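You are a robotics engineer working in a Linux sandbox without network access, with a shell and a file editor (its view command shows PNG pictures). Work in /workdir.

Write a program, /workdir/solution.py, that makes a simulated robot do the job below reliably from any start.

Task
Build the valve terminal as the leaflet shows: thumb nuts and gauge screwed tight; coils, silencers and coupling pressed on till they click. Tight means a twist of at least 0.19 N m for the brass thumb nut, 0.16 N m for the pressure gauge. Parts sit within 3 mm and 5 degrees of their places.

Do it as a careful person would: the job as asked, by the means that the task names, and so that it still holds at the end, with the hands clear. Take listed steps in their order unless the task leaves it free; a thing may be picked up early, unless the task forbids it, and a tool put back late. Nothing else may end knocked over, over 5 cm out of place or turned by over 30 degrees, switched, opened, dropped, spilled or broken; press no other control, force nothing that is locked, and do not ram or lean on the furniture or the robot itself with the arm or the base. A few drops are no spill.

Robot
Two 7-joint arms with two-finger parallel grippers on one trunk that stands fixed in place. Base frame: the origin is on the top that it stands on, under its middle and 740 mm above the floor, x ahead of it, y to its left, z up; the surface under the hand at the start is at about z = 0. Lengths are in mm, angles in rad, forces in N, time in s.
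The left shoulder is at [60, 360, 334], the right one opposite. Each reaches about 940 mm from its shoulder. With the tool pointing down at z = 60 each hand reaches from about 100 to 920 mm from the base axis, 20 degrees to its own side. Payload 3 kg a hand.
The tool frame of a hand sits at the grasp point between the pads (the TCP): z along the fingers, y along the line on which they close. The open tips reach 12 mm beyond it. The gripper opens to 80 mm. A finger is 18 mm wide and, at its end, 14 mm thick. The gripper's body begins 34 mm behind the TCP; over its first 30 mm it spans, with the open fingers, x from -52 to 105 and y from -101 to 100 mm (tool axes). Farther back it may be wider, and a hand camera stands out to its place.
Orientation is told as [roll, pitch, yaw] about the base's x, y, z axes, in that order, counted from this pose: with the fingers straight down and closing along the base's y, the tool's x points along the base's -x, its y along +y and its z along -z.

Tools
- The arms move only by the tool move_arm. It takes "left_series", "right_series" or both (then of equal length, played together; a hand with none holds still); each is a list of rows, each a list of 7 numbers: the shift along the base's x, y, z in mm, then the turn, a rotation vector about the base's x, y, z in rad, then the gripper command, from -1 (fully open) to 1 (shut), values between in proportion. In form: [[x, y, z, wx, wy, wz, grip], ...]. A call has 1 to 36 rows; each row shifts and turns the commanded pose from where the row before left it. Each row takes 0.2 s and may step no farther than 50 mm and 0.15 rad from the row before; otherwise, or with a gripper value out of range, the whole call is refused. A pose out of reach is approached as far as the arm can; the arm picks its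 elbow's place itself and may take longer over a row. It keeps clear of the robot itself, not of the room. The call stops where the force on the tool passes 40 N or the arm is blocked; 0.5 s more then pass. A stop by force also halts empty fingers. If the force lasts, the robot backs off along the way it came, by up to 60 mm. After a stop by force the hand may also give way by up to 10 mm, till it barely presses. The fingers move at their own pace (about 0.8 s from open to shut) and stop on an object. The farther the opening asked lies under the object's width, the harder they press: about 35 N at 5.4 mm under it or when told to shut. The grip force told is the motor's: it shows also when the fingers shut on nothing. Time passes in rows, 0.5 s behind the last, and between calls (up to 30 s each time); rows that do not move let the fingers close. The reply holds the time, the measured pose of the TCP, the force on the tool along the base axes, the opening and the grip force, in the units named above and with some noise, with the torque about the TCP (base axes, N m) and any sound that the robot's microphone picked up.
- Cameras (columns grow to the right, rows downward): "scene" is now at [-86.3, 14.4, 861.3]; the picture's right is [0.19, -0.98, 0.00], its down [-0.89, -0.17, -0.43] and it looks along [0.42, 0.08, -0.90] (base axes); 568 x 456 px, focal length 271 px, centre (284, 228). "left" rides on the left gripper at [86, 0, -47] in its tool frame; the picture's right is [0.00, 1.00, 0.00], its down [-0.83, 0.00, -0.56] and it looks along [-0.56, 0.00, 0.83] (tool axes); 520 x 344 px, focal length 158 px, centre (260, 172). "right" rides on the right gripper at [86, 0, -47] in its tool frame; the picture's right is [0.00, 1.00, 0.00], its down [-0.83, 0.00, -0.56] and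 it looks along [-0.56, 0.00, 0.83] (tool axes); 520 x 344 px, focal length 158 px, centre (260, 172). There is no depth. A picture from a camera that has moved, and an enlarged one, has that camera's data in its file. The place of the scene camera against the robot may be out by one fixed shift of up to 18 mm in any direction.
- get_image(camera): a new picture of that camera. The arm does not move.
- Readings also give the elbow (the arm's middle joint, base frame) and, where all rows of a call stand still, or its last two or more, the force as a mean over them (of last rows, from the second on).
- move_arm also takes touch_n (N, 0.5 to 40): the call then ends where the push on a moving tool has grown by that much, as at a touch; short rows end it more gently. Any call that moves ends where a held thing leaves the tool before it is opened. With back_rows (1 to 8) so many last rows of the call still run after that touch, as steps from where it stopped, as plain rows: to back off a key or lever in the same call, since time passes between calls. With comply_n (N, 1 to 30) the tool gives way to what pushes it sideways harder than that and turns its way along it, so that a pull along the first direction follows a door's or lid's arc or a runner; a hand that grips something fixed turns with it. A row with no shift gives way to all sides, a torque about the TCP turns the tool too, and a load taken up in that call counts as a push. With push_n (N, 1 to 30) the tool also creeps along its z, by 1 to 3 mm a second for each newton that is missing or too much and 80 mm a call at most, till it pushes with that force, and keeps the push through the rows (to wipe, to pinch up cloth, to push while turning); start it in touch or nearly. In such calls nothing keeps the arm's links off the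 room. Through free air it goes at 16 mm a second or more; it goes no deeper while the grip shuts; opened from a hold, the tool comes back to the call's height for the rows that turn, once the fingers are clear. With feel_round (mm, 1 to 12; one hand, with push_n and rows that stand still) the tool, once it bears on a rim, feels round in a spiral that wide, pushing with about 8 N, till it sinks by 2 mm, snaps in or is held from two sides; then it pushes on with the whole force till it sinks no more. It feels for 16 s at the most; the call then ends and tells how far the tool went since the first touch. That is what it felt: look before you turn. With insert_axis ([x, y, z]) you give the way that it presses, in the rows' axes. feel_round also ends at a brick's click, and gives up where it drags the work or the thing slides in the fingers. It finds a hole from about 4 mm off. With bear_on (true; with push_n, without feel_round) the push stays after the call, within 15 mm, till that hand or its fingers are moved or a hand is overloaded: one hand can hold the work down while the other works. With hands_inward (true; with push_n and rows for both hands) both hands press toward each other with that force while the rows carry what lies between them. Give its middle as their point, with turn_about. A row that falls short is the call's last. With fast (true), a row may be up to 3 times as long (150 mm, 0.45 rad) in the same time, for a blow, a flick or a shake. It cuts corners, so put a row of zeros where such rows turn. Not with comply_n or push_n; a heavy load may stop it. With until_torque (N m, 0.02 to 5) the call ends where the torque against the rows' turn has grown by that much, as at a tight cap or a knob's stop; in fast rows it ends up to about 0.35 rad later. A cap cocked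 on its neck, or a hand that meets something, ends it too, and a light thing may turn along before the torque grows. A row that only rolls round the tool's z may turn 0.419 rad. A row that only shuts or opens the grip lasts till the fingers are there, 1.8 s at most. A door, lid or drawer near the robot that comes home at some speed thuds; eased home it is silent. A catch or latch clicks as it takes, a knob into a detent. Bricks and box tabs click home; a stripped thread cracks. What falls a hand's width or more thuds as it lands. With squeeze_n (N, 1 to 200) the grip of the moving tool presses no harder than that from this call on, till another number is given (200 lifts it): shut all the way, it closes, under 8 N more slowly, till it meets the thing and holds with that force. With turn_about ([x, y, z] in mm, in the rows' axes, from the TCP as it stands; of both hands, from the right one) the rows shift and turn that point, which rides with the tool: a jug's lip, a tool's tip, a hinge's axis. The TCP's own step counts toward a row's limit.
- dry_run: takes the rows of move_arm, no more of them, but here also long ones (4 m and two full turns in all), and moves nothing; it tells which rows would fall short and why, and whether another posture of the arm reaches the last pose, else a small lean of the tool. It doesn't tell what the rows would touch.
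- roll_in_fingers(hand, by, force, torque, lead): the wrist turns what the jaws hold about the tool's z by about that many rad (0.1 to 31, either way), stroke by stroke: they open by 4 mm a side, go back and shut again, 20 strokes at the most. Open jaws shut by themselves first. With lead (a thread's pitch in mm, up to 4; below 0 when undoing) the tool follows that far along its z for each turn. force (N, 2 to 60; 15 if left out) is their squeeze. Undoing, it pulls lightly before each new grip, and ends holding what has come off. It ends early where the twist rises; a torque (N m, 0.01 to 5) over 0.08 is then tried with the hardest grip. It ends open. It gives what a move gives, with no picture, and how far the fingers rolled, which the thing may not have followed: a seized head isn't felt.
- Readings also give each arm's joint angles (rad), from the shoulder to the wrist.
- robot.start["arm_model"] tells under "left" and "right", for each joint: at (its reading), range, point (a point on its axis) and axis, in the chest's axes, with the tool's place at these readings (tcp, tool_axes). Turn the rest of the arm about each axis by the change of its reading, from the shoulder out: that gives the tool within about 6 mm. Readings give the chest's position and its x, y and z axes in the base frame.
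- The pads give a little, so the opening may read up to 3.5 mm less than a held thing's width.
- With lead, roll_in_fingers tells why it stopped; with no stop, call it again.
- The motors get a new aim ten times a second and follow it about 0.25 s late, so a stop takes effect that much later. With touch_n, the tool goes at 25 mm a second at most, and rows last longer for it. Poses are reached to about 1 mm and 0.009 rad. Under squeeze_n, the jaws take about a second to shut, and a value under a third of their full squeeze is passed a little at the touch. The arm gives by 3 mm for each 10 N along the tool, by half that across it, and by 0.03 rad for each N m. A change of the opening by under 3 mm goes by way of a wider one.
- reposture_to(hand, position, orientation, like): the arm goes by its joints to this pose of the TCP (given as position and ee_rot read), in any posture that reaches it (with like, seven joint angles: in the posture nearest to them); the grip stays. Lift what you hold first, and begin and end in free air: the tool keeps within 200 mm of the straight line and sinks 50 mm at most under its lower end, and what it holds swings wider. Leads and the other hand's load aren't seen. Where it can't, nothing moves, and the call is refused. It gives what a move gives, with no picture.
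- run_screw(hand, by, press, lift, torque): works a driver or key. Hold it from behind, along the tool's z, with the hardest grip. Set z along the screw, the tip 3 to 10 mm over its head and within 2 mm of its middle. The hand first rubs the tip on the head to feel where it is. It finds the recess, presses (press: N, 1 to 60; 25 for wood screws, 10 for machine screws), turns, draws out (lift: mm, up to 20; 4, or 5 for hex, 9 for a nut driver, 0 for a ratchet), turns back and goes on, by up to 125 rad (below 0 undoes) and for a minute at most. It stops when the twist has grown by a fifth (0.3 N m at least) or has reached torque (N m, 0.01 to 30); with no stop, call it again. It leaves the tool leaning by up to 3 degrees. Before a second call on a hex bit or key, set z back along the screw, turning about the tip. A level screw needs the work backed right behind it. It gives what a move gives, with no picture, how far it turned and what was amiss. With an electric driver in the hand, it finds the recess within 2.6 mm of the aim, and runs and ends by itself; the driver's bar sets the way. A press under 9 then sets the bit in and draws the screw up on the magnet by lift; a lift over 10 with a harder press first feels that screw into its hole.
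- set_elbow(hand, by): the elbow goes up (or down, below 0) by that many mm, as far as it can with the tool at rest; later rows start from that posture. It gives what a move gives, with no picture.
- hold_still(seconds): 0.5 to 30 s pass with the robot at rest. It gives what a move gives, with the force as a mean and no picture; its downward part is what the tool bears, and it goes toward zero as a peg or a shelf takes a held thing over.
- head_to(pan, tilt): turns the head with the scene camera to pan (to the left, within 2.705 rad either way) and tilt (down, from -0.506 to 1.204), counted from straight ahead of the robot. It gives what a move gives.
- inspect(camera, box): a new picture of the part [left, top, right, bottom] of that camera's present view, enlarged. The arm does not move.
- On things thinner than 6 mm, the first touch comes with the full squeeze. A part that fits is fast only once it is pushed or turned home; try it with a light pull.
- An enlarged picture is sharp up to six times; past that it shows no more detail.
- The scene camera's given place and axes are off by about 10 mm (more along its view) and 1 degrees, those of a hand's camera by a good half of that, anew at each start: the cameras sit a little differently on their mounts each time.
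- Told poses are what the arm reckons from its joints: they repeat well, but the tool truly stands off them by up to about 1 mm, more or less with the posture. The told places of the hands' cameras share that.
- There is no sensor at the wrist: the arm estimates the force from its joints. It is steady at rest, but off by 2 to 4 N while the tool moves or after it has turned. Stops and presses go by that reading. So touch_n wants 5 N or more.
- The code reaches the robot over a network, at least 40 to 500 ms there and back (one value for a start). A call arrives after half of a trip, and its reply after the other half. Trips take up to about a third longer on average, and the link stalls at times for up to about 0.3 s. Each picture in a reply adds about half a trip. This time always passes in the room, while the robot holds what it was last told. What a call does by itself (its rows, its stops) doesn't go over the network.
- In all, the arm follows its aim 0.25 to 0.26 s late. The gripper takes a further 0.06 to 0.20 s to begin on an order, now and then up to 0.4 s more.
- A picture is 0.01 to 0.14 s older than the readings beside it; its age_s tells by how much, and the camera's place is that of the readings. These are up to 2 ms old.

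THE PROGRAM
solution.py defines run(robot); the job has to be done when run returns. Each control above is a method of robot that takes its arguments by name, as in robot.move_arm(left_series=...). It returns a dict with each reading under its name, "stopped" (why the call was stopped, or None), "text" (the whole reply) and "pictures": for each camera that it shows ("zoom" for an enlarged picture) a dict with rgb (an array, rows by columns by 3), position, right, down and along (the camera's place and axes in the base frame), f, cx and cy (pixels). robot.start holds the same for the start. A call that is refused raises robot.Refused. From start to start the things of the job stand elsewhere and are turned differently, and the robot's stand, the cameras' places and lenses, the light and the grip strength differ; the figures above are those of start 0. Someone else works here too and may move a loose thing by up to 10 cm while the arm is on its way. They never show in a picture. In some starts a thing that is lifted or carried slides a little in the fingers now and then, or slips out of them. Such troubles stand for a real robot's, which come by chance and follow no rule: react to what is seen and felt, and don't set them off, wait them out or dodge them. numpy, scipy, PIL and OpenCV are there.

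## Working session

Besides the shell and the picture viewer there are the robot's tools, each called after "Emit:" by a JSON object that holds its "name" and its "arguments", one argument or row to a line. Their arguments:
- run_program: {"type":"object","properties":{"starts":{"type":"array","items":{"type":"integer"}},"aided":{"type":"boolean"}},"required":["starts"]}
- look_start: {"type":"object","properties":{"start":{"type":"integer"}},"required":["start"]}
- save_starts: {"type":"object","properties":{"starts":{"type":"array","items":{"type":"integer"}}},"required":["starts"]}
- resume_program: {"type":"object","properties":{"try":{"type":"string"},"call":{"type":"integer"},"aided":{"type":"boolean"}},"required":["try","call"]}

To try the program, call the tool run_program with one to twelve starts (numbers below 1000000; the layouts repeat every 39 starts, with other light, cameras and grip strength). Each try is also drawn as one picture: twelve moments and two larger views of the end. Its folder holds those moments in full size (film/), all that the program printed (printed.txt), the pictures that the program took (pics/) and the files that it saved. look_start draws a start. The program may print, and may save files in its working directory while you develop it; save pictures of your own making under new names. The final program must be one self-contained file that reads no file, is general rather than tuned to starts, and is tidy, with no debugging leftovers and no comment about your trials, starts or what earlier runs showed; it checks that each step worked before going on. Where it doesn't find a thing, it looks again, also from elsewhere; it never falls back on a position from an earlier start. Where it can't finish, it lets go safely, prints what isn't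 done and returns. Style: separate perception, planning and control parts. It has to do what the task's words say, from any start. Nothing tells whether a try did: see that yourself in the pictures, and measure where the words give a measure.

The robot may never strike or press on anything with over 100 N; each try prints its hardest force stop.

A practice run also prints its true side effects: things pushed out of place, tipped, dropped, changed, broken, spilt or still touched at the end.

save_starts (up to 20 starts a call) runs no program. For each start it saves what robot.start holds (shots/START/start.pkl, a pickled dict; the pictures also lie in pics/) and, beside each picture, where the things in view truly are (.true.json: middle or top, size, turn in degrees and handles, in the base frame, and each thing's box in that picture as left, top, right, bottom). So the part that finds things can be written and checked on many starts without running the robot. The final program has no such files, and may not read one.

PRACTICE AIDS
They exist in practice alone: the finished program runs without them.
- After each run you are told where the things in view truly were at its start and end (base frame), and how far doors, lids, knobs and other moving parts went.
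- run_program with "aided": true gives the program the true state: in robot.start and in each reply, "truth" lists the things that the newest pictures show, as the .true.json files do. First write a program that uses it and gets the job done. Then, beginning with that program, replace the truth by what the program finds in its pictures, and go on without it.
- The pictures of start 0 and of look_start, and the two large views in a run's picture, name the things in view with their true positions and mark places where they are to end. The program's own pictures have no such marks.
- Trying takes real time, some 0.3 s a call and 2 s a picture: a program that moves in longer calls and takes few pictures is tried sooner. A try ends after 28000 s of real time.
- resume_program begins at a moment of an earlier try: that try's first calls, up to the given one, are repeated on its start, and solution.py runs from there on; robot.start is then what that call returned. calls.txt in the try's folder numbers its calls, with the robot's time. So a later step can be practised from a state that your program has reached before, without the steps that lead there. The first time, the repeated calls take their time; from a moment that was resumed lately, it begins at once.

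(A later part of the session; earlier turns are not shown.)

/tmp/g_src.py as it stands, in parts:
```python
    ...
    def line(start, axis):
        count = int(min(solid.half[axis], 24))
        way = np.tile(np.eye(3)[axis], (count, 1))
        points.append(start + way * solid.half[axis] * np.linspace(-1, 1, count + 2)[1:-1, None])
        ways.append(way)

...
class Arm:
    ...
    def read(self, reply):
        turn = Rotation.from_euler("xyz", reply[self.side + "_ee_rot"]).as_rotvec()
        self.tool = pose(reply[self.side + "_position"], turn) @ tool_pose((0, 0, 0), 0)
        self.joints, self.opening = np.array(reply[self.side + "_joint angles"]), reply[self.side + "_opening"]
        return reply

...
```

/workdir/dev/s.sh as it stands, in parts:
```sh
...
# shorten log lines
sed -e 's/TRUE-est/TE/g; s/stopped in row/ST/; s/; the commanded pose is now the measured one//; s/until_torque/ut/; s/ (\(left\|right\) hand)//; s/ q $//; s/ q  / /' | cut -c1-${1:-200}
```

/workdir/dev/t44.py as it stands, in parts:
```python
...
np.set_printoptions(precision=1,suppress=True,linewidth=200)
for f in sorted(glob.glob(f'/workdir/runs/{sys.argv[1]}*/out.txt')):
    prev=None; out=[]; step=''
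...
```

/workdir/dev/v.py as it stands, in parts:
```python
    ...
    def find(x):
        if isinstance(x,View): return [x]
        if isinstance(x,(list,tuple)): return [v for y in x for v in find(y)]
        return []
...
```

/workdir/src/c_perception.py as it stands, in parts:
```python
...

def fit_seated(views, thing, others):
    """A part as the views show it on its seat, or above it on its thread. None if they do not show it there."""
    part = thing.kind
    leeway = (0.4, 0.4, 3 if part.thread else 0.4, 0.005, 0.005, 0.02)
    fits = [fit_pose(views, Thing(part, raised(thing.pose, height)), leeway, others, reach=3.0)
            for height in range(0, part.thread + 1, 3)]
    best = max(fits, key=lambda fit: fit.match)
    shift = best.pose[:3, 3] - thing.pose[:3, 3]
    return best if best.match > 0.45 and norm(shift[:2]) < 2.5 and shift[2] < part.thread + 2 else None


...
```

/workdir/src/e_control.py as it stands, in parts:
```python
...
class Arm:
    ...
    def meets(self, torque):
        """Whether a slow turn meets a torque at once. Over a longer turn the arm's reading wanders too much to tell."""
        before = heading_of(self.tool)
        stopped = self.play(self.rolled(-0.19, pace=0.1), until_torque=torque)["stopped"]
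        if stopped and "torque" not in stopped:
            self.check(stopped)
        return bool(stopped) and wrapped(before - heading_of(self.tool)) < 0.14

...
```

```bash
cd /workdir && sed -n 735,800p runs/032_start41/out.txt | grep -v reposture | cut -c1-190 | sed 's/  */ /g; s/stopped in row/ST/; s/until_torque/ut/'
```

```text
 #581 t1130 {left: 4, touch_n: 8} [287.7, -27.3, 59.7] [0.009, 0.005, 0.632] F [-0.6, 0.2, 0.6] T -0.22 o 40.6 q 
 #582 t1131 {left: 1, touch_n: 8} [287.8, -27.3, 59.8] [0.009, 0.005, 0.633] F [0.1, 0.1, 0.1] T 0.01 o 40.6 q 
 #583 t1132 {left: 1, touch_n: 8} [287.6, -27.4, 59.7] [0.004, -0.002, 0.632] F [0.3, -0.2, -0.2] T 0.0 o 40.6 q 
 #584 t1133 {left: 1, touch_n: 8} [287.2, -26.4, 59.6] [0.004, -0.002, 0.633] F [0.0, -0.1, -0.1] T -0.01 o 40.6 q 
 #585 t1135 {left: 4} [287.9, -28.7, 60.2] [0.0, -0.002, 0.634] F [3.2, -3.1, -0.5] T 0.11 o 34.6 q 
 #586 t1138 {left: 11} [286.7, -28.5, 59.8] [0.002, -0.002, 2.516] F [0.7, -3.0, 5.8] T 0.86 o 34.6 q [0.1, 0.5, 0.8, 2.5, -0.9, 0.5, -2.1]
 #587 t1143 {left: 14} [287.7, -28.8, 59.6] [0.002, 0.003, 0.632] F [2.6, -1.9, -0.4] T -0.09 o 34.6 q [1.0, 0.3, 0.1, 2.5, -0.0, 0.3, 1.7]
 #588 t1147 {left: 11} [286.4, -28.8, 59.3] [0.0, 0.002, 2.517] F [1.9, -2.4, 5.7] T 0.82 o 34.6 q [0.1, 0.5, 0.8, 2.5, -0.9, 0.5, -2.1]
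 #589 t1152 {left: 14} [287.8, -28.8, 58.6] [-0.002, 0.002, 0.63] F [2.3, -4.1, 0.2] T -0.02 o 34.6 q [1.0, 0.3, 0.0, 2.5, -0.0, 0.3, 1.7]
 #590 t1155 {left: 11} [286.6, -29.0, 58.1] [0.0, 0.002, 2.511] F [2.9, -3.8, 4.4] T 0.98 o 34.6 q [0.1, 0.5, 0.8, 2.5, -0.9, 0.5, -2.1]
 #591 t1159 {left: 14} [287.9, -28.6, 58.3] [-0.002, 0.004, 0.635] F [1.2, -3.5, 2.0] T 0.23 o 34.6 q [1.0, 0.3, 0.0, 2.5, -0.0, 0.3, 1.7]
 #592 t1162 {left: 11} [286.7, -28.6, 57.5] [0.0, 0.0, 2.511] F [2.2, -2.5, 5.9] T 0.99 o 34.6 q [0.1, 0.5, 0.8, 2.5, -0.9, 0.5, -2.1]
 #593 t1167 {left: 14} [288.0, -28.6, 57.3] [0.004, 0.004, 0.635] F [1.8, -3.4, 0.5] T -0.03 o 34.3 q [1.0, 0.3, 0.0, 2.5, -0.0, 0.3, 1.7]
 #594 t1170 {left: 7} [287.7, -28.1, 57.1] [0.0, 0.004, -1.857] F [2.9, -1.1, 1.4] T 1.36 o 34.6 q 
 #595 t1173 {left: 10} [287.8, -28.5, 56.8] [0.005, 0.0, 0.634] F [2.2, -3.2, 1.2] T 0.21 o 34.6 q [1.0, 0.3, 0.0, 2.5, -0.0, 0.3, 1.7]
 #596 t1174 {left: 2, ut: 0.21} [288.2, -28.2, 56.8] [0.002, 0.002, 0.625] F [2.8, -1.2, -0.8] T -0.14 o 34.3 q ST 2 (left hand): the torque grew by the amount asked
 #597 t1176 {left: 3} [288.1, -30.1, 57.3] [0.002, 0.0, -0.564] F [2.3, -4.8, -0.1] T 0.77 o 34.6 q 
 #598 t1179 {left: 6} [287.2, -29.1, 57.0] [0.0, 0.002, 0.632] F [3.6, -3.4, -1.3] T -0.19 o 34.6 q 
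 #599 t1181 {left: 2, ut: 0.21} [287.6, -28.9, 57.0] [0.002, 0.0, 0.621] F [2.6, 0.9, 0.6] T -0.26 o 34.6 q ST 2 (left hand): the torque grew by the amount asked; th
 #600 t1182 {left: 3} [287.2, -29.2, 57.3] [0.009, 0.002, 0.12] F [0.4, 0.5, 2.7] T 0.45 o 34.6 q ST 3 (left hand): the force on the tool passed its limit at 40 N (the reading
trying again: the left arm was stopped: ST 3 (left hand): the force on the tool passed its limit at 40 N (the readings are from after the stop); the commanded pose is now the mea
 #601 t1184 {left: 1} [287.2, -29.1, 57.3] [0.0, 0.004, 0.121] F [0.6, 1.0, 1.5] T 0.36 o 42.7 q 
 #602 t1186 {left: 4} [287.2, -28.8, 114.1] [0.0, 0.004, 0.122] F [0.8, 0.1, 0.0] T 0.23 o 42.7 q 
stroke: left [286.7,-27.9,57.0 h-2 l0] o41.0 a4.2 c1.9 
 #603 dry ok
 #604 t1188 {left: 2} [287.0, -28.3, 114.1] [-0.005, -0.003, -0.045] F [0.4, -0.1, 0.3] T 0.42 o 40.6 q 
 #605 t1189 {left: 2} [287.2, -28.2, 73.2] [-0.005, -0.003, -0.045] F [0.5, 2.0, -0.4] T 0.35 o 40.6 q 
 #606 t1191 {left: 4, touch_n: 8} [287.1, -27.7, 56.5] [-0.004, -0.003, -0.045] F [0.4, -0.4, 1.6] T -0.14 o 40.6 q 
 #607 t1193 {left: 4} [287.2, -29.1, 56.9] [-0.007, -0.005, -0.047] F [0.3, -5.1, 2.0] T -0.07 o 34.6 q 
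 #608 t1194 {left: 2, ut: 0.21} [287.1, -29.1, 56.9] [-0.007, 0.0, -0.061] F [1.8, 1.0, -0.2] T -0.2 o 34.6 q ST 2 (left hand): the torque grew by the amount asked; 
 #609 t1196 {left: 3} [287.1, -29.2, 56.9] [-0.002, 0.007, -1.241] F [-0.7, -0.5, 1.7] T 1.04 o 34.6 q 
 #610 t1199 {left: 6} [286.6, -29.2, 58.0] [-0.007, 0.004, -0.038] F [-1.8, -3.6, -0.4] T -0.18 o 34.6 q 
 #611 t1200 {left: 2, ut: 0.21} [286.7, -29.3, 58.0] [-0.003, 0.003, -0.047] F [1.3, -0.7, 0.4] T -0.22 o 34.6 q ST 2 (left hand): the torque grew by the amount aske
 #612 t1202 {left: 3} [287.0, -29.0, 58.1] [0.005, 0.003, -0.829] F [1.0, -0.1, 0.4] T 0.55 o 34.6 q ST 3 (left hand): the force on the tool passed its limit at 40 N (the read
trying again: the left arm was stopped: ST 3 (left hand): the force on the tool passed its limit at 40 N (the readings are from after the stop); the commanded pose is now the mea
 #613 t1203 {left: 1} [287.0, -29.0, 58.1] [0.003, 0.003, -0.829] F [1.0, 0.0, 0.2] T 0.41 o 42.7 q 
 #614 t1205 {left: 4} [286.4, -28.5, 114.3] [0.004, 0.004, -0.827] F [1.1, 0.6, 1.0] T 0.36 o 42.7 q 
stroke: right [287.5,-29.0,57.0 h-144 l0] o41.0 a4.4 c2.0 
 #625 dry ok
 #626 t1235 {right: 1} [288.5, -28.7, 114.2] [-0.002, 0.002, -2.513] F [-2.5, -3.6, -1.1] T 0.09 o 40.8 q 
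 #627 t1236 {right: 2} [288.2, -29.0, 72.3] [0.0, -0.002, -2.513] F [-0.9, -2.7, -0.8] T 0.13 o 40.8 q 
 #628 t1238 {right: 4, touch_n: 8} [288.3, -29.2, 57.2] [0.0, -0.002, -2.515] F [-1.3, 0.6, 1.6] T -0.07 o 40.8 q 
 #629 t1239 {right: 1, touch_n: 8} [288.3, -29.3, 57.2] [0.0, -0.002, -2.513] F [0.1, 0.1, -0.4] T 0.0 o 40.8 q 
 #630 t1240 {right: 1, touch_n: 8} [288.3, -29.3, 57.2] [0.0, -0.002, -2.513] F [0.0, -0.3, 0.0] T 0.0 o 40.8 q 
 #631 t1241 {right: 1, touch_n: 8} [288.3, -29.3, 57.2] [0.0, -0.002, -2.513] F [-0.1, 0.1, -0.2] T -0.01 o 40.8 q 
 #632 t1243 {right: 4} [288.3, -29.3, 57.2] [0.0, -0.002, -2.513] F [0.1, -0.1, -0.3] T -0.05 o 34.6 q 
 #633 t1245 {right: 2, ut: 0.21} [288.5, -29.1, 57.2] [0.0, -0.002, -2.529] F [0.6, 2.4, -0.3] T -0.09 o 34.6 q ST 2 (right hand): the torque grew by the amount aske
 #634 t1246 {right: 3} [287.9, -30.0, 57.1] [0.002, -0.005, 3.138] F [0.2, -0.6, -1.0] T 0.14 o 34.6 q ST 3 (right hand): the force on the tool passed its limit at 40 N (the r
trying again: the right arm was stopped: ST 3 (right hand): the force on the tool passed its limit at 40 N (the readings are from after the stop); the commanded pose is now the m
 #635 t1247 {right: 1} [287.9, -29.9, 57.1] [0.002, -0.005, 3.129] F [-0.6, 1.1, -1.5] T 0.0 o 42.5 q 
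 #636 t1250 {right: 4} [288.1, -29.0, 114.6] [0.002, -0.005, 3.129] F [2.2, -0.1, -1.7] T -0.12 o 42.5 q 
stroke: right [287.5,-29.0,57.0 h-117 l0] o41.0 a4.2 c2.2 
 #637 dry ok
 #638 t1253 {right: 8} [288.2, -28.0, 113.3] [0.0, -0.004, -2.047] F [-1.2, -0.8, -0.1] T -0.09 o 40.6 q 
 #639 t1255 {right: 2} [287.7, -28.2, 72.6] [0.0, -0.005, -2.051] F [-1.3, -1.0, -1.5] T 0.09 o 40.6 q 
 #640 t1256 {right: 4, touch_n: 8} [288.0, -28.3, 57.3] [0.0, -0.003, -2.051] F [1.7, 0.7, 1.4] T -0.03 o 40.6 q 
```

```bash
cd /workdir && grep -h '^X' runs/031_start41/out.txt | cut -c1-420; echo; grep -h '^X' runs/030_start41/out.txt | cut -c1-300 | head -40; grep -l roll_in runs/*/out.txt
```

```text
X force 42.7 7] y125.0 t0
X loose 0.17S 0.19- 0.19- 0.18- 0.18- 0.19- 0.18- 0.19- 0.19S 0.19- 0.19- 0.18S 0.19S 0.19- 4] y-25.0 t0
X gauge 0 9] y128.0 t0
X gauge 1 5] y-78.0 t0
X gauge 2 .3] y75.0 t0
X gauge 3 ] y-131.0 t0
X gauge 4 4] y125.0 t0
X tight 0.01S 0.03S 0.02S 0.03S 0.03S 0.01S 0.02S 0.01S 8] y128.0 t0
X roll ['stops so far: 2, the hardest at 40 N', 'fingers rolled: 3.997', 'strokes: 2'] 5] y125.0 t0
X force 43.2 .5] y85.0 t0
X tight 0.10S 0.07S 0.07S 0.10S 0.09S 0.08S 0.06S 0.05S . ] y90.0 t0
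X nut 0.1 .1] y80.0 t0
X nut 0.2 .2] y80.0 t0
X nut 0.41 .7] y80.0 t0
X nut 0.41 .2] y80.0 t0
X roll ['stops so far: 4, the hardest at 40 N', 'fingers rolled: 3.997', 'strokes: 2'] .1] y80.0 t0
X force 43.4 ] y-113.0 t0
X tight 0.05S 0.06S 0.05S 0.05S 0.04S 0.06S 0.06S 0.05S ] y-113.0 t0
X nut 0.1 ] y-113.0 t0
X nut 0.2 ] y-114.0 t0
X nut 0.41 ] y-114.0 t0
X nut 0.41 ] y-114.0 t0
X roll ['stops so far: 5, the hardest at 40 N', 'fingers rolled: 3.997', 'strokes: 2'] ] y-114.0 t0

X gauge 0 3.6 -0.23 | 0.7 0.76 0.82 0.83 diff -0.13 TRUE-est [  0.1  -0.9 -18.1] y-81.0 t0
X gauge 1 3.6 -0.32 | 0.77 0.89 0.78 0.77 diff 0.00 TRUE-est [  0.1  -0.7 -20.1] y74.0 t0
X gauge 2 3.6 0.02 | 0.8 0.8 0.85 0.91 diff -0.11 TRUE-est [ -0.3  -0.7 -19.5] y-131.0 t0
X gauge 3 0.5 -0.13 | 0.16 0.17 0.18 0.2 diff -0.04 TRUE-est [ -0.4  -0.9 -18.9] y-159.0 t0
X gauge 4 0.5 -0.05 | -0.01 -0.08 -0.06 -0.03 diff 0.02 TRUE-est [ -0.3  -0.8 -19.2] y172.0 t0
X gauge 5 0.3 -0.2 | -0.07 -0.07 -0.06 -0.1 diff 0.03 TRUE-est [ -0.4  -1.1 -18.8] y154.0 t0
X gauge 6 0.3 -0.17 | 0.07 0.13 0.11 -0.03 diff 0.10 TRUE-est [ -0.2  -1.  -19.3] y137.0 t0
X gauge 7 0.3 -0.19 | -0.15 -0.07 -0.18 -0.31 diff 0.16 TRUE-est [ -0.5  -1.  -18.6] y120.0 t0
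X gauge 8 0.3 -0.11 | 0.04 0.07 0.07 0.06 diff -0.02 TRUE-est [ -0.2  -1.  -20. ] y103.0 t0
X gauge 9 0.3 -0.19 | 0.07 0.07 0.07 0.06 diff 0.01 TRUE-est [  0.6  -2.1 -18.9] y85.0 t0
X gauge 10 0.05 -0.07 | 0.05 0.08 0.09 0.08 diff -0.03 TRUE-est [ -0.7  -1.4 -19.6] y82.0 t0
X gauge 11 0.1 -0.1 | -0.19 -0.18 -0.19 -0.09 diff -0.10 TRUE-est [  0.7  -2.3 -19.7] y76.0 t0
X gauge 12 0.2 -0.31 | -0.13 -0.17 -0.2 -0.22 diff 0.09 TRUE-est [ -0.3  -1.  -20.1] y65.0 t0
X gauge 13 0.4 0.04 | -0.02 -0.03 -0.01 -0.02 diff 0.00 TRUE-est [ -0.3  -0.9 -20.4] y42.0 t0
X nut 0 0.05 0.04 | 0.21 0.15 -0.01 0.08 diff 0.13 TRUE-est [-0.6 -1.5 -8.2] y85.0 t0
X nut 1 0.1 0.09 | 0.38 0.28 0.13 0.15 diff 0.23 TRUE-est [-0.9 -1.7 -7.7] y85.0 t0
X nut 2 0.2 0.16 | 0.48 0.31 0.42 0.28 diff 0.20 TRUE-est [-0.9 -1.5 -8.4] y83.0 t0
X nut 3 0.5 0.14 | 0.5 0.38 0.33 0.22 diff 0.28 TRUE-est [-0.6 -1.  -8.4] y80.0 t0
X nut 4 0.4 0.27 | 0.43 0.37 0.36 0.29 diff 0.14 TRUE-est [-1.  -1.3 -8.6] y80.0 t0
X nut 5 0.8 0.12 | 0.78 0.81 0.72 0.41 diff 0.37 TRUE-est [ 0.  -0.9 -8.5] y80.0 t0
X nut 0 0.05 -0.07 | 0.2 -0.12 0.02 0.05 diff 0.15 TRUE-est [-0.9 -0.5 -8.8] y-113.0 t0
X nut 1 0.1 -0.23 | 0.39 0.11 0.17 -0.09 diff 0.48 TRUE-est [-0.9 -0.5 -8.7] y-113.0 t0
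X nut 2 0.2 -0.3 | 0.24 0.09 0.2 -0.01 diff 0.25 TRUE-est [-1.1 -0.4 -8.5] y-113.0 t0
X nut 3 0.5 -0.22 | -0.03 -0.15 -0.24 -0.09 diff 0.06 TRUE-est [-0.8 -0.9 -8.4] y-113.0 t0
X nut 4 0.4 -0.1 | -0.11 -0.15 -0.25 -0.12 diff 0.01 TRUE-est [-1.  -0.7 -8.1] y-113.0 t0
X nut 5 0.8 -0.16 | 0.05 -0.14 -0.08 -0.15 diff 0.20 TRUE-est [-0.2 -1.  -8.5] y-113.0 t0
runs/017_start3/out.txt
runs/031_start41/out.txt
```

```bash
cd /workdir && cat > dev/scr.py <<'EOF'
"""summary of the screwing calls in a run: python scr.py RUN"""
import sys,re,glob,numpy as np
for f in sorted(glob.glob(f'/workdir/runs/{sys.argv[1]}*/out.txt')):
    print('---',f.split('/')[-2]); prev=None; line=[]; on=False
    for l in open(f):
        if l.startswith('stroke:'): on=True; line=[l.split('] ')[0][8:]+']']; prev=None
        m=re.match(r'  #(\d+) t\d+  \{(\w+): (\d+)(.*?)\} \[(.*?)\] \[(.*?)\] F \[(.*?)\] T (\S+) o (\S+)',l)
        if on and m:
            yaw=float(m[6].split(',')[2]); T=float(m[8])
            if 'until' in m[4]: line.append(f"{(prev-yaw+np.pi)%(2*np.pi)-np.pi:.2f}{'S' if 'grew' in l else '-'}"[1:]); after=True
            elif len(line)>1 and after: line[-1]+=f'/{T:.1f}'+('F' if 'limit' in l else ''); after=False
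            elif len(line)>1 and m[3]=='1' and not line[-1].startswith('open'): line.append(f'open{T:.1f}')
            prev=yaw
        if on and l.startswith(('fit_seated','trying')):
            print(' '.join(line), l[l.find('TRUE')+8:].strip() if 'TRUE' in l else ''); on=False
EOF
python dev/scr.py 032 | cut -c1-260
```

```text
--- 032_start39
right [339.1,206.6,83.5 h-133 l0] [-0.1  1.4  0.5] y30.0 t0
right [338.7,-9.4,83.5 h-144 l0] .15S/0.2 .18-/0.2 .14S/0.5 .16S/0.2 .14S/0.4 .18S/0.2 .18S/0.3 .18-/0.3 .06S/0.3 .14S/0.3 .11S/0.4 .13S/0.4 open-0.1 [ 0.3  1.4 -0.5] y-167.0 t0
left [339.2,-8.0,83.5 h36 l0] .09S/0.8 .11S/0.7 .14S/0.7 .14S/0.4 .17S/0.7 .15S/0.5 .17S/0.7 .18-/0.3 .15S/0.5 .17S/0.4 .06S/0.8 .15S/0.5 open0.2 [-0.2 -0.  -0.5] y-166.0 t0
left [339.2,-8.0,83.5 h-9 l0] .06S/0.5 .01S/0.5 .02S/0.3 open0.1 [-0.2 -0.  -0.5] y-167.0 t0
right [339.1,206.6,83.5 h-133 l0] .02S/0.3 .02S/0.3 .03S/0.5 open0.0 [-0.1  1.4 -0.5] y-177.0 t0
right [338.7,-9.4,83.5 h-180 l0] .06S/0.3 .03S/0.4 .10S/0.1 open-0.2 [ 0.3  1.4 -0.5] y-167.0 t0
left [287.5,70.2,57.0 h36 l0] .02S/-0.1F 
right [286.9,68.7,57.0 h-146 l0] .01S/0.5 .01S/0.4 .01S/0.5 open-0.1 [0.1 1.3 0.5] y173.0 t0
--- 032_start40
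left [338.5,107.7,83.5 h47 l0] [0.5 0.3 0.5] y163.0 t0
left [339.6,-108.3,83.5 h36 l0] .19-/0.0 .12S/0.1 .06S/0.3 .07S/0.1 open0.1 [-0.6  0.3 -0.5] y15.0 t0
left [338.5,107.7,83.5 h47 l0] .04S/0.1 .19-/0.1 .19-/0.4 .19-/0.1 .19-/0.2 .19-/0.3 .13S/0.2 .19-/0.0 .20-/0.3 .19-/0.4 .18-/0.3 .18-/0.1 open0.0 [ 0.5  0.3 -0.5] y-44.0 t0
right [339.1,108.4,83.5 h-144 l0] .11S/0.3 .19-/-0.1 .11S/0.1 .19-/0.2 .19-/0.1 .10S/0.3 .19-/-0.1 .09S/0.2 .18-/0.1 .18-/0.1 .10S/0.1 .11S/0.4 open0.3 [-0.1 -0.4 -0.5] y-44.0 t0
right [339.1,108.4,83.5 h-115 l0] .18-/-0.0 .08S/0.1 .18-/-0.1 .11S/-0.0 .09S/-0.1 .08S/-0.1 open-0.3 [-0.1 -0.4 -0.5] y-44.0 t0
right [339.9,-107.5,83.5 h-155 l0] .19-/-0.2 .16S/0.0 .19-/-0.0 .19-/0.2 .19-/-0.1 .19-/-0.1 .19-/-0.2 .19-/0.0 .19-/0.0 .19-/-0.3 .19-/0.2 .19-/0.1 open0.1 [-0.9 -0.5 -0.5] y15.0 t0
left [339.6,-108.3,83.5 h36 l0] .13S/0.3 .13S/0.2 .18S/0.2 .12S/0.3 .19-/0.1 .18-/0.1 .16S/0.2 .18-/0.1 .13S/0.3 .17S/0.2 .12S/0.4 .19-/-0.1 open0.0 [-0.6  0.3 -0.5] y15.0 t0
left [339.6,-108.3,83.5 h-2 l0] .13S/0.3 .19-/0.1 .19-/0.1 .19-/0.1 .09S/0.1 .18-/0.2 .19-/0.0 .19-/0.1 .01S/0.3 .19-/0.0 .19-/0.2 .19-/0.2 open0.3 [-0.6  0.3 -0.5] y15.0 t0
left [339.6,-108.3,83.5 h-48 l0] .19-/0.2 .18-/0.0 .19-/-0.0 .19-/0.3 .18-/0.0 .19-/0.2 .19S/0.2 .19-/0.2 .19-/-0.1 .19-/0.0 .18-/0.2 .19-/0.4 open0.3 [-0.6  0.3 -0.5] y15.0 t0
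right [339.9,-107.5,83.5 h167 l0] .18-/0.1 .19-/0.1 .19-/0.4 .19-/0.4 .19-/0.1 .19-/0.3 .19-/-0.0 .19-/0.4 .19-/-0.1 .19-/0.3 .19-/0.0 .19-/0.3 open0.1 [-0.9 -0.5 -0.5] y15.0 t0
right [339.9,-107.5,83.5 h121 l0] .18-/0.1F 
right [339.9,-107.5,83.5 h-144 l0] .19-/-0.3 .16S/0.1 .18-/-0.1 .11S/-0.1 .19-/-0.1 .18-/0.1 .12S/0.2 .16S/0.3 .09S/0.5 .18-/-0.0 .18-/0.2 .13S/0.2 open0.1 [-0.9 -0.5 -0.5] y15.0 t0
--- 032_start41
left [338.5,110.2,83.5 h47 l0] [ 0.5 -2.2  0.5] y-73.0 t0
left [338.7,-105.8,83.5 h36 l0] .02S/0.6 .02S/0.8 .02S/0.7 open0.3 [ 0.3 -2.2 -0.5] y-130.0 t0
left [338.5,110.2,83.5 h47 l0] .02S/0.6 .18S/0.8 .03S/0.7 .19-/0.5 .18-/0.8 .04S/0.6 .19-/0.7 .04S/0.5 .18-/0.8 .18-/0.8 .13S/0.9 .18-/0.7 open0.5 [ 0.5 -2.2 -0.5] y80.0 t0
right [339.4,109.0,83.5 h-144 l0] .03S/0.3 .02S/0.3 .03S/0.4 open0.0 [-0.4 -1.  -0.5] y80.0 t0
right [339.5,-107.0,83.5 h-155 l0] .05S/0.2 .02S/0.3 .18-/0.2 .05S/0.2 .01S/0.2 open0.1 [-0.5 -1.  -0.5] y-130.0 t0
left [286.7,-27.9,57.0 h36 l0] .01S/0.8 .01S/0.5F 
left [286.7,-27.9,57.0 h-2 l0] .01S/1.0 .01S/0.6F 
right [287.5,-29.0,57.0 h-144 l0] .02S/0.1F 
right [287.5,-29.0,57.0 h-117 l0] .02S/0.4 .02S/0.6 .01S/0.4 open-0.1 [-0.5 -1.   0.5] y125.0 t0
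--- 032_start51
right [338.1,-91.5,83.5 h-155 l0] [ 0.9 -0.5  0.5] y175.0 t0
left [338.3,-308.1,83.5 h25 l0] .19-/0.1 .19-/0.3 .19-/0.3 .19-/0.2 .19-/0.4 .19-/0.0 .19-/-0.0 .19-/0.2 .19-/0.2 .19-/0.2 .19-/0.4 .20-/0.3 open0.2 [0.7 0.1 0.5] y160.0 t180
left [338.3,-308.1,83.5 h-16 l0] .20-/0.2 .19-/0.2 .19-/0.1 .18-/0.1 .19-/0.0 .19-/0.2 .19-/0.1 .19-/0.1 .19-/0.1 .19-/0.3 .18-/-0.0 .19-/0.3 open0.3 [0.7 0.1 0.5] y-77.0 t180
left [338.3,-308.1,83.5 h-61 l0] .19-/0.0 .19-/0.2 .19-/0.1 .19-/0.2 .19S/0.2 .20-/0.1 .19-/0.2 .18-/0.1 .18-/0.2 .19-/0.1 .18-/-0.1 .19-/-0.1 open-0.1 [0.7 0.1 0.5] y48.0 t180
left [338.3,-308.1,83.5 h14 l0] .18-/0.1 .19-/0.2 .19-/0.2 .19-/0.1 .19-/0.2 .19-/0.1 .18-/0.1 .19-/0.3 .19-/0.1 .19-/0.2 .19-/0.1 .19-/0.1 open0.2 [-0.3  0.1  0.5] y169.0 t180
right [338.2,-307.5,83.5 h47 l0] .19-/-0.0 .19-/0.0 .19-/-0.1 .19-/0.0 .19-/-0.1 .19-/-0.1 .19-/0.1 .19-/0.1 .19-/-0.1 .19-/-0.0 .19-/0.1 .19-/0.2 open0.2 [ 0.8 -1.5  0.5] y-78.0 t180
right [338.2,-307.5,83.5 h-65 l0] 
--- 032_start52
right [338.4,7.4,83.5 h-144 l0] [0.6 0.6 0.5] y-2.0 t0
left [338.7,-209.0,83.5 h25 l0] .17S/0.3 .16S/0.2 .18-/0.1 .17-/0.0 .18S/0.2 .02S/-0.1 .19-/0.5 .19-/0.2 .18-/0.4 .06S/-0.2 .02S/0.1 .02S/-0.0 open-0.0 [ 0.3  1.  -0.5] y146.0 t0
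left [337.8,7.0,83.5 h36 l0] .05S/0.0 .03S/0.3 .02S/0.1 open-0.1 [ 1.2  1.  -0.5] y152.0 t0
left [338.7,-209.0,83.5 h25 l0] .03S/-0.2 .19-/0.3 .19-/0.0 .19-/-0.2 .02S/-0.3 .19-/0.3 .03S/0.0 .08S/0.2 .19-/0.6 .02S/0.1 .02S/-0.1 open-0.2 [ 0.3  1.  -0.5] y146.0 t0
left [286.4,-131.3,57.0 h25 l0] .01S/0.2F 
left [286.4,-131.3,57.0 h-18 l0] .01S/0.5 .01S/0.6 .01S/0.2F 
right [286.7,-130.7,57.0 h-133 l0] .01S/0.1F 
right [286.7,-130.7,57.0 h-171 l0] .02S/0.2F 
right [286.7,-130.7,57.0 h137 l0] .02S/0.1F 
left [286.4,-131.3,57.0 h-64 l0] .01S/0.1F 
left [286.4,-131.3,57.0 h-113 l0] .01S/0.3F 
right [286.7,-130.7,57.0 h67 l0] .01S/0.3F 
right [286.7,-130.7,57.0 h94 l0] .01S/0.1F 
left [286.4,-131.3,57.0 h-154 l0] .01S/0.6 .01S/0.6 .00S/0.6 open0.1 [0.6 1.3 0.5] y-130.0 t0
--- 032_start55
right [287.6,57.6,83.5 h-133 l0] [1.4 0.4 0.5] y-133.0 t0
left [288.7,-159.7,83.5 h25 l0] .05S/0.4 .08S/0.5 .12S/-0.1 open-0.2 [ 0.3  1.7 -0.5] y125.0 t0
left [288.4,56.3,83.5 h36 l0] .19-/-0.1 .19-/0.1 .19-/0.2 .01S/0.0 .03S/0.3 .19-/-0.3 .19-/0.0 .19-/0.0 .16S/-0.0 .09S/-0.1 .02S/0.1 .01S/0.2 open0.0 [ 0.6  1.7 -0.5] y20.0 t0
left [288.7,-159.7,83.5 h25 l0] .07S/0.3 .09S/0.3 .16S/0.0 .13S/0.2 .10S/0.1 open0.0 [ 0.3  1.7 -0.5] y125.0 t0
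right [235.8,-80.5,57.0 h-144 l0] .01S/0.4 .01S/0.3 .03S/0.3 open-0.1 [1.2 0.5 0.5] y43.0 t0
--- 032_start57
right [338.7,207.2,83.5 h-133 l0] [0.3 0.8 0.5] y105.0 t0
right [338.7,-8.8,83.5 h-144 l0] .05S/0.3 .05S/0.2 .03S/0.4 open0.1 [ 0.3  0.8 -0.5] y-42.0 t0
right [338.7,207.2,83.5 h-133 l0] .05S/0.1 .19-/0.2 .19-/0.1 .19-/0.1 .18-/0.1 .19-/-0.1 .19-/0.3 .19-/0.3 .19-/0.3 .05S/0.0 .19-/0.3 .19-/0.3 open0.0 [ 0.3  0.8 -0.5] y-101.0 t0
right [338.7,207.2,83.5 h-171 l0] .07S/0.3 .10S/0.3 .09S/0.2 open0.1 [ 0.3  0.8 -0.5] y-101.0 t0
right [338.7,-8.8,83.5 h-144 l0] .06S/0.4 .08S/0.1 .10S/0.2 open-0.0 [ 0.3  0.8 -0.5] y-41.0 t0
left [287.3,69.0,57.0 h36 l0] .01S/0.6 .02S/0.6 .02S/0.4 open-0.0 [-0.3  1.   0.5] y145.0 t0
--- 032_start82
right [287.9,7.8,83.5 h-144 l0] [1.1 0.2 0.5] y18.0 t0
left [288.6,-208.5,83.5 h25 l0] .12S/0.8 .13S/0.8 .16S/0.6 .16S/0.7 .06S/0.7 .12S/1.0 .05S/0.7 open0.5 [ 0.4  0.5 -0.5] y-117.0 t0
left [288.8,7.5,83.5 h36 l0] .00S/0.6 .02S/0.6 .01S/0.7 open0.4 [ 0.2  0.5 -0.5] y172.0 t0
left [288.6,-208.5,83.5 h25 l0] .14S/0.6 .15S/0.6 .13S/0.8 .09S/0.8 .12S/0.6 open0.3 [ 0.4  0.5 -0.5] y-117.0 t0
left [236.7,-130.4,57.0 h-113 l0] 
right [235.5,-130.0,57.0 h-99 l0] 
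left [236.7,-130.4,57.0 h22 l0] .01S/0.0F 
left [236.7,-130.4,57.0 h-147 l0] .01S/-0.1F 
right [235.5,-130.0,57.0 h-72 l0] 
right [235.5,-130.0,57.0 h137 l0] .01S/0.0F 
right [235.5,-130.0,57.0 h-142 l0] 
left [236.7,-130.4,57.0 h-180 l0] .01S/0.4 .01S/0.5 .01S/0.3 open-0.1 [0.3 0.4 0.5] y8.0 t0
```

```bash
cd /workdir && grep -h roll_in runs/017_start3/out.txt | cut -c1-420 | head -20; sed -n 1,200p src/b_things.py
```

```text
  #614 t957 roll_in_fingers {hand: left, by: 4, force: 30, torque: 0.25, lead: 1} [339.4, 8.8, 84.0] [-0.002, -0.007, -1.925] F [-5.3, 0.3, -1.9] T -0.01 o 37.6 q [0.2, 0.3, 0.6, 2.6, -0.4, 0.4, -0.7] fingers rolled: 3.456 strokes: 3 stopped: the twist at the wrist rose to the torque asked for
  #616 t967 roll_in_fingers {hand: left, by: 2, force: 30, torque: 0.6, lead: 1} [339.1, 7.9, 84.7] [0.008, -0.002, 2.358] F [-4.7, 2.1, 0.0] T 0.26 o 37.0 q [-0.2, 0.4, 1.0, 2.5, -0.8, 0.5, -2.5] fingers rolled: 2.007 strokes: 2
# ======================================================================================================================
# The things of the job
# ======================================================================================================================

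class Kind:
    """A sort of thing. Its origin is the middle of its underside, and its length lies along x.

    period: the least turn about z after which it looks the same; 0 if it is round.
    rests:  the ways in which it can lie on a level surface, as rotation vectors; the first is the usual one.
    """

    def __init__(self, name, solids, period, rests=((0, 0, 0),), spacing=5.0):
        self.name, self.solids, self.period = name, solids, period
        self.colours = np.array([solid.colour for solid in solids] + [ANY])
        self.points = np.vstack([surface(solid, spacing) for solid in solids if solid.half.min() > 0.1])
        low, high = self.points.min(0), self.points.max(0)
        self.middle, self.size = (low + high) / 2, high - low
        self.corners = self.middle + CORNERS * self.size / 2
        turns = [pose(turn=turn) for turn in rests]
        self.rests = [raised(turn, -carried(turn, self.points)[:, 2].min()) for turn in turns]


class Part(Kind):
    """A sort of part, and how it is handled.

    widths:   its width between the pads, for each of its axes along which they may close.
    zone:     the stretch of its height on which the pads hold.
    holds:    places of the grasp point (off its middle, over its underside) in a grasp from above, the best first.
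    entry:    how far above its seat it meets the pins, studs or port that it goes on.
    clicks:   whether it is pressed on till it clicks.
    thread:   how far it is screwed down; 0 if it has no thread.
    """

    def __init__(self, name, solids, period, rests, widths, zone, holds, entry, clicks=False, thread=0):
        super().__init__(name, solids, period, ((0, 0, 0), *rests))
        self.widths, self.zone, self.holds = widths, zone, holds
        self.entry, self.clicks, self.thread = entry, clicks, thread


class Thing:
    """A thing of some kind at some pose; match tells how well it agreed with a picture, from 0 to 1."""

    def __init__(self, kind, frame, match=1.0):
        self.kind, self.pose, self.match = kind, frame, match
        self.middle = carried(frame, kind.middle)

    def points(self):
        return carried(self.pose, self.kind.points)

    def tilt(self):
        return angle_between(self.pose[:3, 2], (0, 0, 1))

    def settled(self):
        """The thing as it comes to rest on the table."""
        excess = min((self.tilt() - Thing(self.kind, rest).tilt() for rest in self.kind.rests), key=abs)
        frame = moved(self.pose, turn=excess * unit(np.cross(self.pose[:3, 2], (0, 0, 1))), about=self.middle)
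        return Thing(self.kind, raised(frame, -carried(frame, self.kind.points)[:, 2].min()))


def distance(points, things):
    """The least distance between some points and some things."""
    return min((gaps(thing.kind.solids, carried(inv(thing.pose), np.atleast_2d(points))).min() for thing in things),
               default=np.inf)


LYING, ON_LEFT, ON_RIGHT, UPSIDE_DOWN = (0, PI / 2, 0), (PI / 2, 0, 0), (-PI / 2, 0, 0), (0, PI, 0)

PLATE = Part("seal plate",
             [box((-28, 28), (-12, 12), (0, 4), GREEN)]
             + [disc(radius, 4, ANY, (x, 0)) for x, radius in ((-17, 4), (-8, 2.5), (0, 2.5), (8, 2.5), (17, 4))],
             PI, (), widths={0: 56, 1: 24}, zone=(0, 4), holds=((0, 9.5), (0, 13.2)), entry=12)
VALVE = Part("solenoid valve",
             [box((-28, 28), (-12, 12), (0, 28)), box((-28.03, -27.97), (-9, 9), (5, 23), DARK)]
             + [box((-23, 23), (y - 0.03, y + 0.03), (6.7, 22.5), BLUE) for y in (-12, 12)]
             + [box((-14, 14), (y - 0.06, y + 0.06), (9.6, 19.5), ANY) for y in (-12, 12)]
             + bevelled(4.3, (28, 51), YELLOW, 1.3, (14, 0)),
             2 * PI, (ON_LEFT, ON_RIGHT), widths={0: 56, 1: 24}, zone=(0, 28), holds=((0, 22), (0, 30)), entry=8)
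BLOCK = Part("blanking block",
             [box((-28, 28), (-12, 12), (0, 28), RED)] + [disc(4, 0, ANY, (x, 0)) for x in (-17, 17)],
             PI, (ON_LEFT, UPSIDE_DOWN), widths={0: 56, 1: 24}, zone=(0, 28), holds=((0, 22), (0, 30)), entry=8)
BAR = Part("clamp bar",
           [box((-120, 120), (-8, 8), (0, 8), BLUE)] + [disc(4, 8, ANY, (x, 0)) for x in (-108, 108)],
           PI, (), widths={1: 16}, zone=(0, 8), holds=[(x, 13.5) for x in (28, 60, -28, 95, -60, -95)], entry=20)
NUT = Part("thumb nut",
           [cylinder(7, (0, 5), YELLOW), *bevelled(12.35, (5, 15), YELLOW, 0.6), disc(3.2, 15, ANY), disc(3.2, 0, ANY)],
           0, (UPSIDE_DOWN, LYING), widths={1: 24.5}, zone=(5, 15), holds=((0, 15.5),), entry=12, thread=6)
COIL = Part("valve coil",
            bevelled(12.3, (0, 22), DARK, 0.8) + bevelled(8, (22, 26.3), YELLOW, 0.7),
            0, (LYING, UPSIDE_DOWN), widths={1: 24.6}, zone=(0, 22), holds=((0, 18), (0, 23)), entry=23, clicks=True)
GAUGE = Part("pressure gauge",
             [cylinder(4.7, (0, 18), YELLOW), *bevelled(18, (18, 33), DARK, 1), disc(16, 33, PALE)],
             0, ((0, 0.93, 0), LYING, UPSIDE_DOWN), widths={1: 36}, zone=(18, 33), holds=((0, 36),), entry=7, thread=3)
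COUPLING = Part("hose coupling",
                [cylinder(4.7, (0, 12)), cylinder(8.5, (12, 28), DARK), cylinder(7, (28, 31.5), BLUE),
                 cylinder(8.5, (31.5, 34), BLUE), disc(4, 34, ANY)],
                0, (LYING, UPSIDE_DOWN), widths={1: 17}, zone=(12, 34), holds=((0, 28), (0, 33)), entry=12, clicks=True)
SILENCER = Part("silencer",
                [cylinder(4.7, (0, 12), DARK), cylinder(9, (12, 17), DARK), *bevelled(8, (17, 45), PALE, 1)],
                0, (LYING,), widths={1: 16}, zone=(21, 45), holds=((0, 41),), entry=12, clicks=True)
PARTS = (PLATE, VALVE, BLOCK, BAR, NUT, COIL, GAUGE, COUPLING, SILENCER)

WORK_AREA = box((-400, 380), (-560, 555), (0, 60))  # in the manifold's frame
STATIONS, STUDS, PORTS, MANIFOLD_TOP, RAIL_TOP = (66, 22, -22, -66), (108, -108), (90, 30, -30, -90), 28, 10
MANIFOLD = Kind("manifold",
                [box((-92, 36), (-124, 124), (0, 28))]
                + [box((x - 9, x + 9), (-140, 140), (0, 5)) for x in (-78, 20)]
                + [cylinder(3, (28, 40), at=(x, y)) for x in (-17, 17) for y in STATIONS]
                + [cylinder(3, (28, 80), at=(-16, y)) for y in STUDS]
                + [disc(3, 28, DARK, (x, y)) for x in (-8, 0, 8) for y in STATIONS]
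                + [disc(6, 28, ANY, (-68, y)) for y in PORTS], 2 * PI, spacing=7)

# Things that are not part of the terminal: they are told from the parts and kept clear of.
HOLDER = Kind("holder", [box((-100, 100), (-18, 18), (0, 15), DARK)], PI, spacing=7)
CAP = Kind("cylinder cap", [cylinder(20, (0, 14), BLUE), disc(5, 14, ANY)], 0)
RAIL = Kind("rail under a plate", [box((-14, 14), (-38, 38), (0, RAIL_TOP))], PI)
SURROUNDINGS = Kind("wall and boards of the neighbouring benches",
                    [box((420, 421), (-900, 900), (0, 600)), box((170, 420), (545, 1100), (0, 275)),
                     box((170, 420), (-1200, -650), (0, 275))], 2 * PI, spacing=20)
UNSEEN = Kind("whatever may stand on the benches", [box((250, 900), (-1200, 1200), (0, 280))], 2 * PI, spacing=20)
CLUTTER = Kind("unknown thing", [cylinder(9, (0, 25), ANY)], 0)
LEAFLET = Kind("leaflet",
               [box((0, 297), (-212, 212), (-25, 0), ANY), box((50, 59.5), (-154.5, -51.5), (-0.03, 0.03), BLUE)]
               + [box(xs, ys, (-0.03, 0.03), RED) for xs, ys in (((59.5, 78.5), (-121.5, -108.5)),
                                                                 ((66, 73), (79, 89)), ((51, 60), (83, 95)))]
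               + [disc(6.7, 0, YELLOW, (54.5, y)) for y in (-45, -161)]
               + [disc(4.6, 0, YELLOW, at) for at in ((60, 55), (81.5, 141), (70.5, -68), (70.5, -91), (70.5, -138.5))],
               2 * PI, ((0, -1.082, 0),), spacing=14)

# The leaflet's steps in their order: each part and its seat in the manifold's frame.
Step = namedtuple("Step", "number part seat")
STEPS = [Step(number, *step) for number, step in enumerate(
    [(PLATE, pose((0, y, 28))) for y in STATIONS]
    + [(part, pose((0, y, 32))) for part, y in zip((VALVE, VALVE, BLOCK, VALVE), STATIONS)]
    + [(BAR, pose((-16, 0, 60), (0, 0, PI / 2)))]
    + [(NUT, pose((-16, y, 68))) for y in STUDS]
    + [(COIL, pose((14, STATIONS[k], 60))) for k in (0, 1, 3)]
    + [(GAUGE, pose((-68, PORTS[2], 21))), (COUPLING, pose((-68, PORTS[1], 16)))]
    + [(SILENCER, pose((-68, PORTS[k], 16))) for k in (0, 3)])]
TIGHT = {NUT: 0.19, GAUGE: 0.16}
THREAD_PITCH = 1.0

# The gripper in its tool frame.
TIP = 12.0
HAND_BODY = [box((-23, 23), (-101, 101), (-100, -34)), box((-52, 0), (-16, 16), (-100, -45)),
             box((0, 105), (-17, 17), (-90, -62)), box((68, 98), (-17, 17), (-70, -43)),
             cylinder(48, (-260, -100))]
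HAND_POINTS = np.vstack([surface(solid, 25) for solid in HAND_BODY])


def fingers(opening):
    inner = opening / 2
    return [box((-width, width), (side * inner, side * (inner + thickness)), zs)
            for side in (-1, 1) for width, thickness, zs in ((9, 14, (-8, TIP)), (10, 20, (-20, -8)),
                                                             (11, 27, (-36, -20)))]


def finger_corners(opening):
    return np.vstack([solid.middle + CORNERS * solid.half for solid in fingers(opening)])


OPEN_FINGERS = finger_corners(80)
GRIPPER_POINTS = np.vstack([surface(solid, 35) for solid in HAND_BODY[:-1]] + [finger_corners(40)[1::2]])
```

```bash
cd /workdir && sed -n 60,120p dev/foot.py | cut -c1-240; ls runs/032_start40/state_*; grep -n '^==' runs/032_start40/out.txt | tail -4; for s in 39 40 41 51 52 55 57 82; do python - <<EOF
import re
t=open('/workdir/runs/032_start$s/calls.txt').read()
print($s, t[:0], set(re.findall(r'gripper_force\D+([\d.]+)',t)) )
EOF
done | cut -c1-100; head -c 600 runs/032_start40/calls.txt
```

```text
        if isinstance(o, _Proxy): return 'robot'
        if isinstance(o, (Kind, type)):
            for n, v in globals().items():
                if v is o: return n
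    def reducer_override(s, o):
        return (View, o._args) if isinstance(o, View) else NotImplemented
_vi = View.__init__
def _v(s, *a): _vi(s, *a); s._args = a
View.__init__ = _v
_R, LIMIT = [None], 520
def _dump(name, *a):
    if not _R[0]: return ''
    with open(f'd_{_R[0].n}_{name}.pkl', 'wb') as f: _Pickler(f).dump(a)
    return ''
def _restore(path, robot):
    class U(_pickle.Unpickler):
        def persistent_load(s, n): return robot if n == 'robot' else globals()[n]
    return U(open(path, 'rb')).load()
_persist = Job.persist
def _p(s, action, *a):
    if not s.bench or action.__name__ == '<lambda>': return _persist(s, action, *a)
    print(f'== {action.__name__} {len(s.bench.seated)} {a[0].part.name if a and isinstance(a[0], Step) else ""} call {s.robot.n} t{s.robot.t:.0f}', flush=True)
    with open(f'state_{s.robot.n}.pkl', 'wb') as f: _Pickler(f).dump(s.__dict__)
    s.robot.limit = s.robot.t + LIMIT if s.robot.t else 1e9
    return _persist(s, action, *a)
Job.persist = _p
_run = run
def run(robot):
    out = _sys.stdout; _sys.stdout = open('out.txt', 'w'); t = _time.time()
    robot = _R[0] = _Proxy(robot, RESUME[1] if RESUME else 0); robot.t = robot.start.get('time_s', 0)
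    if RESUME:
        def init(s, r):
            s.__dict__.update(_restore(f'/workdir/runs/{RESUME[0]}/state_{RESUME[1]}.pkl', r))
        Job.__init__, Job.prepare = init, lambda s: True
    try: (globals().get('experiment') or _run)(robot)
    except Exception: print(_tb.format_exc()); print(_tb.format_exc()[-600:], file=out)
    print(f'END t{robot.t:.0f} real {_time.time() - t:.0f} cpu {_time.process_time():.0f}', flush=True)
    _sys.stdout = out
runs/032_start40/state_121.pkl
runs/032_start40/state_139.pkl
runs/032_start40/state_158.pkl
runs/032_start40/state_179.pkl
runs/032_start40/state_198.pkl
runs/032_start40/state_222.pkl
runs/032_start40/state_271.pkl
runs/032_start40/state_290.pkl
runs/032_start40/state_312.pkl
runs/032_start40/state_336.pkl
runs/032_start40/state_364.pkl
runs/032_start40/state_387.pkl
runs/032_start40/state_426.pkl
runs/032_start40/state_549.pkl
runs/032_start40/state_73.pkl
476:== put_on 10 thumb nut call 364 t601
507:== screw 11 thumb nut call 387 t627
549:== screw 11 thumb nut call 426 t723
681:== screw 11 thumb nut call 549 t940
39  set()
40  set()
41  set()
51  set()
52  set()
55  set()
57  set()
82  set()
1 2.8 s move_arm
2 5.2 s reposture_to
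3 7.5 s reposture_to
4 10.0 s reposture_to
5 11.2 s move_arm
6 12.7 s move_arm
7 15.3 s reposture_to
8 17.8 s reposture_to
9 20.1 s reposture_to
10 21.3 s head_to
11 21.4 s get_image
12 21.6 s inspect
13 21.9 s inspect
14 22.2 s inspect
15 22.5 s inspect
16 22.7 s inspect
17 23.0 s inspect
18 23.2 s inspect
19 23.5 s inspect
20 27.9 s reposture_to
21 30.3 s reposture_to
22 32.7 s reposture_to
23 35.4 s reposture_to
24 35.5 s dry_run
25 37.1 s move_arm
26 37.3 s inspect
27 37.6 s dry_run
28 39.2 s move_arm
29 39.4 s inspect
30 39.7 s dry_run
31 41.8 s move_
```

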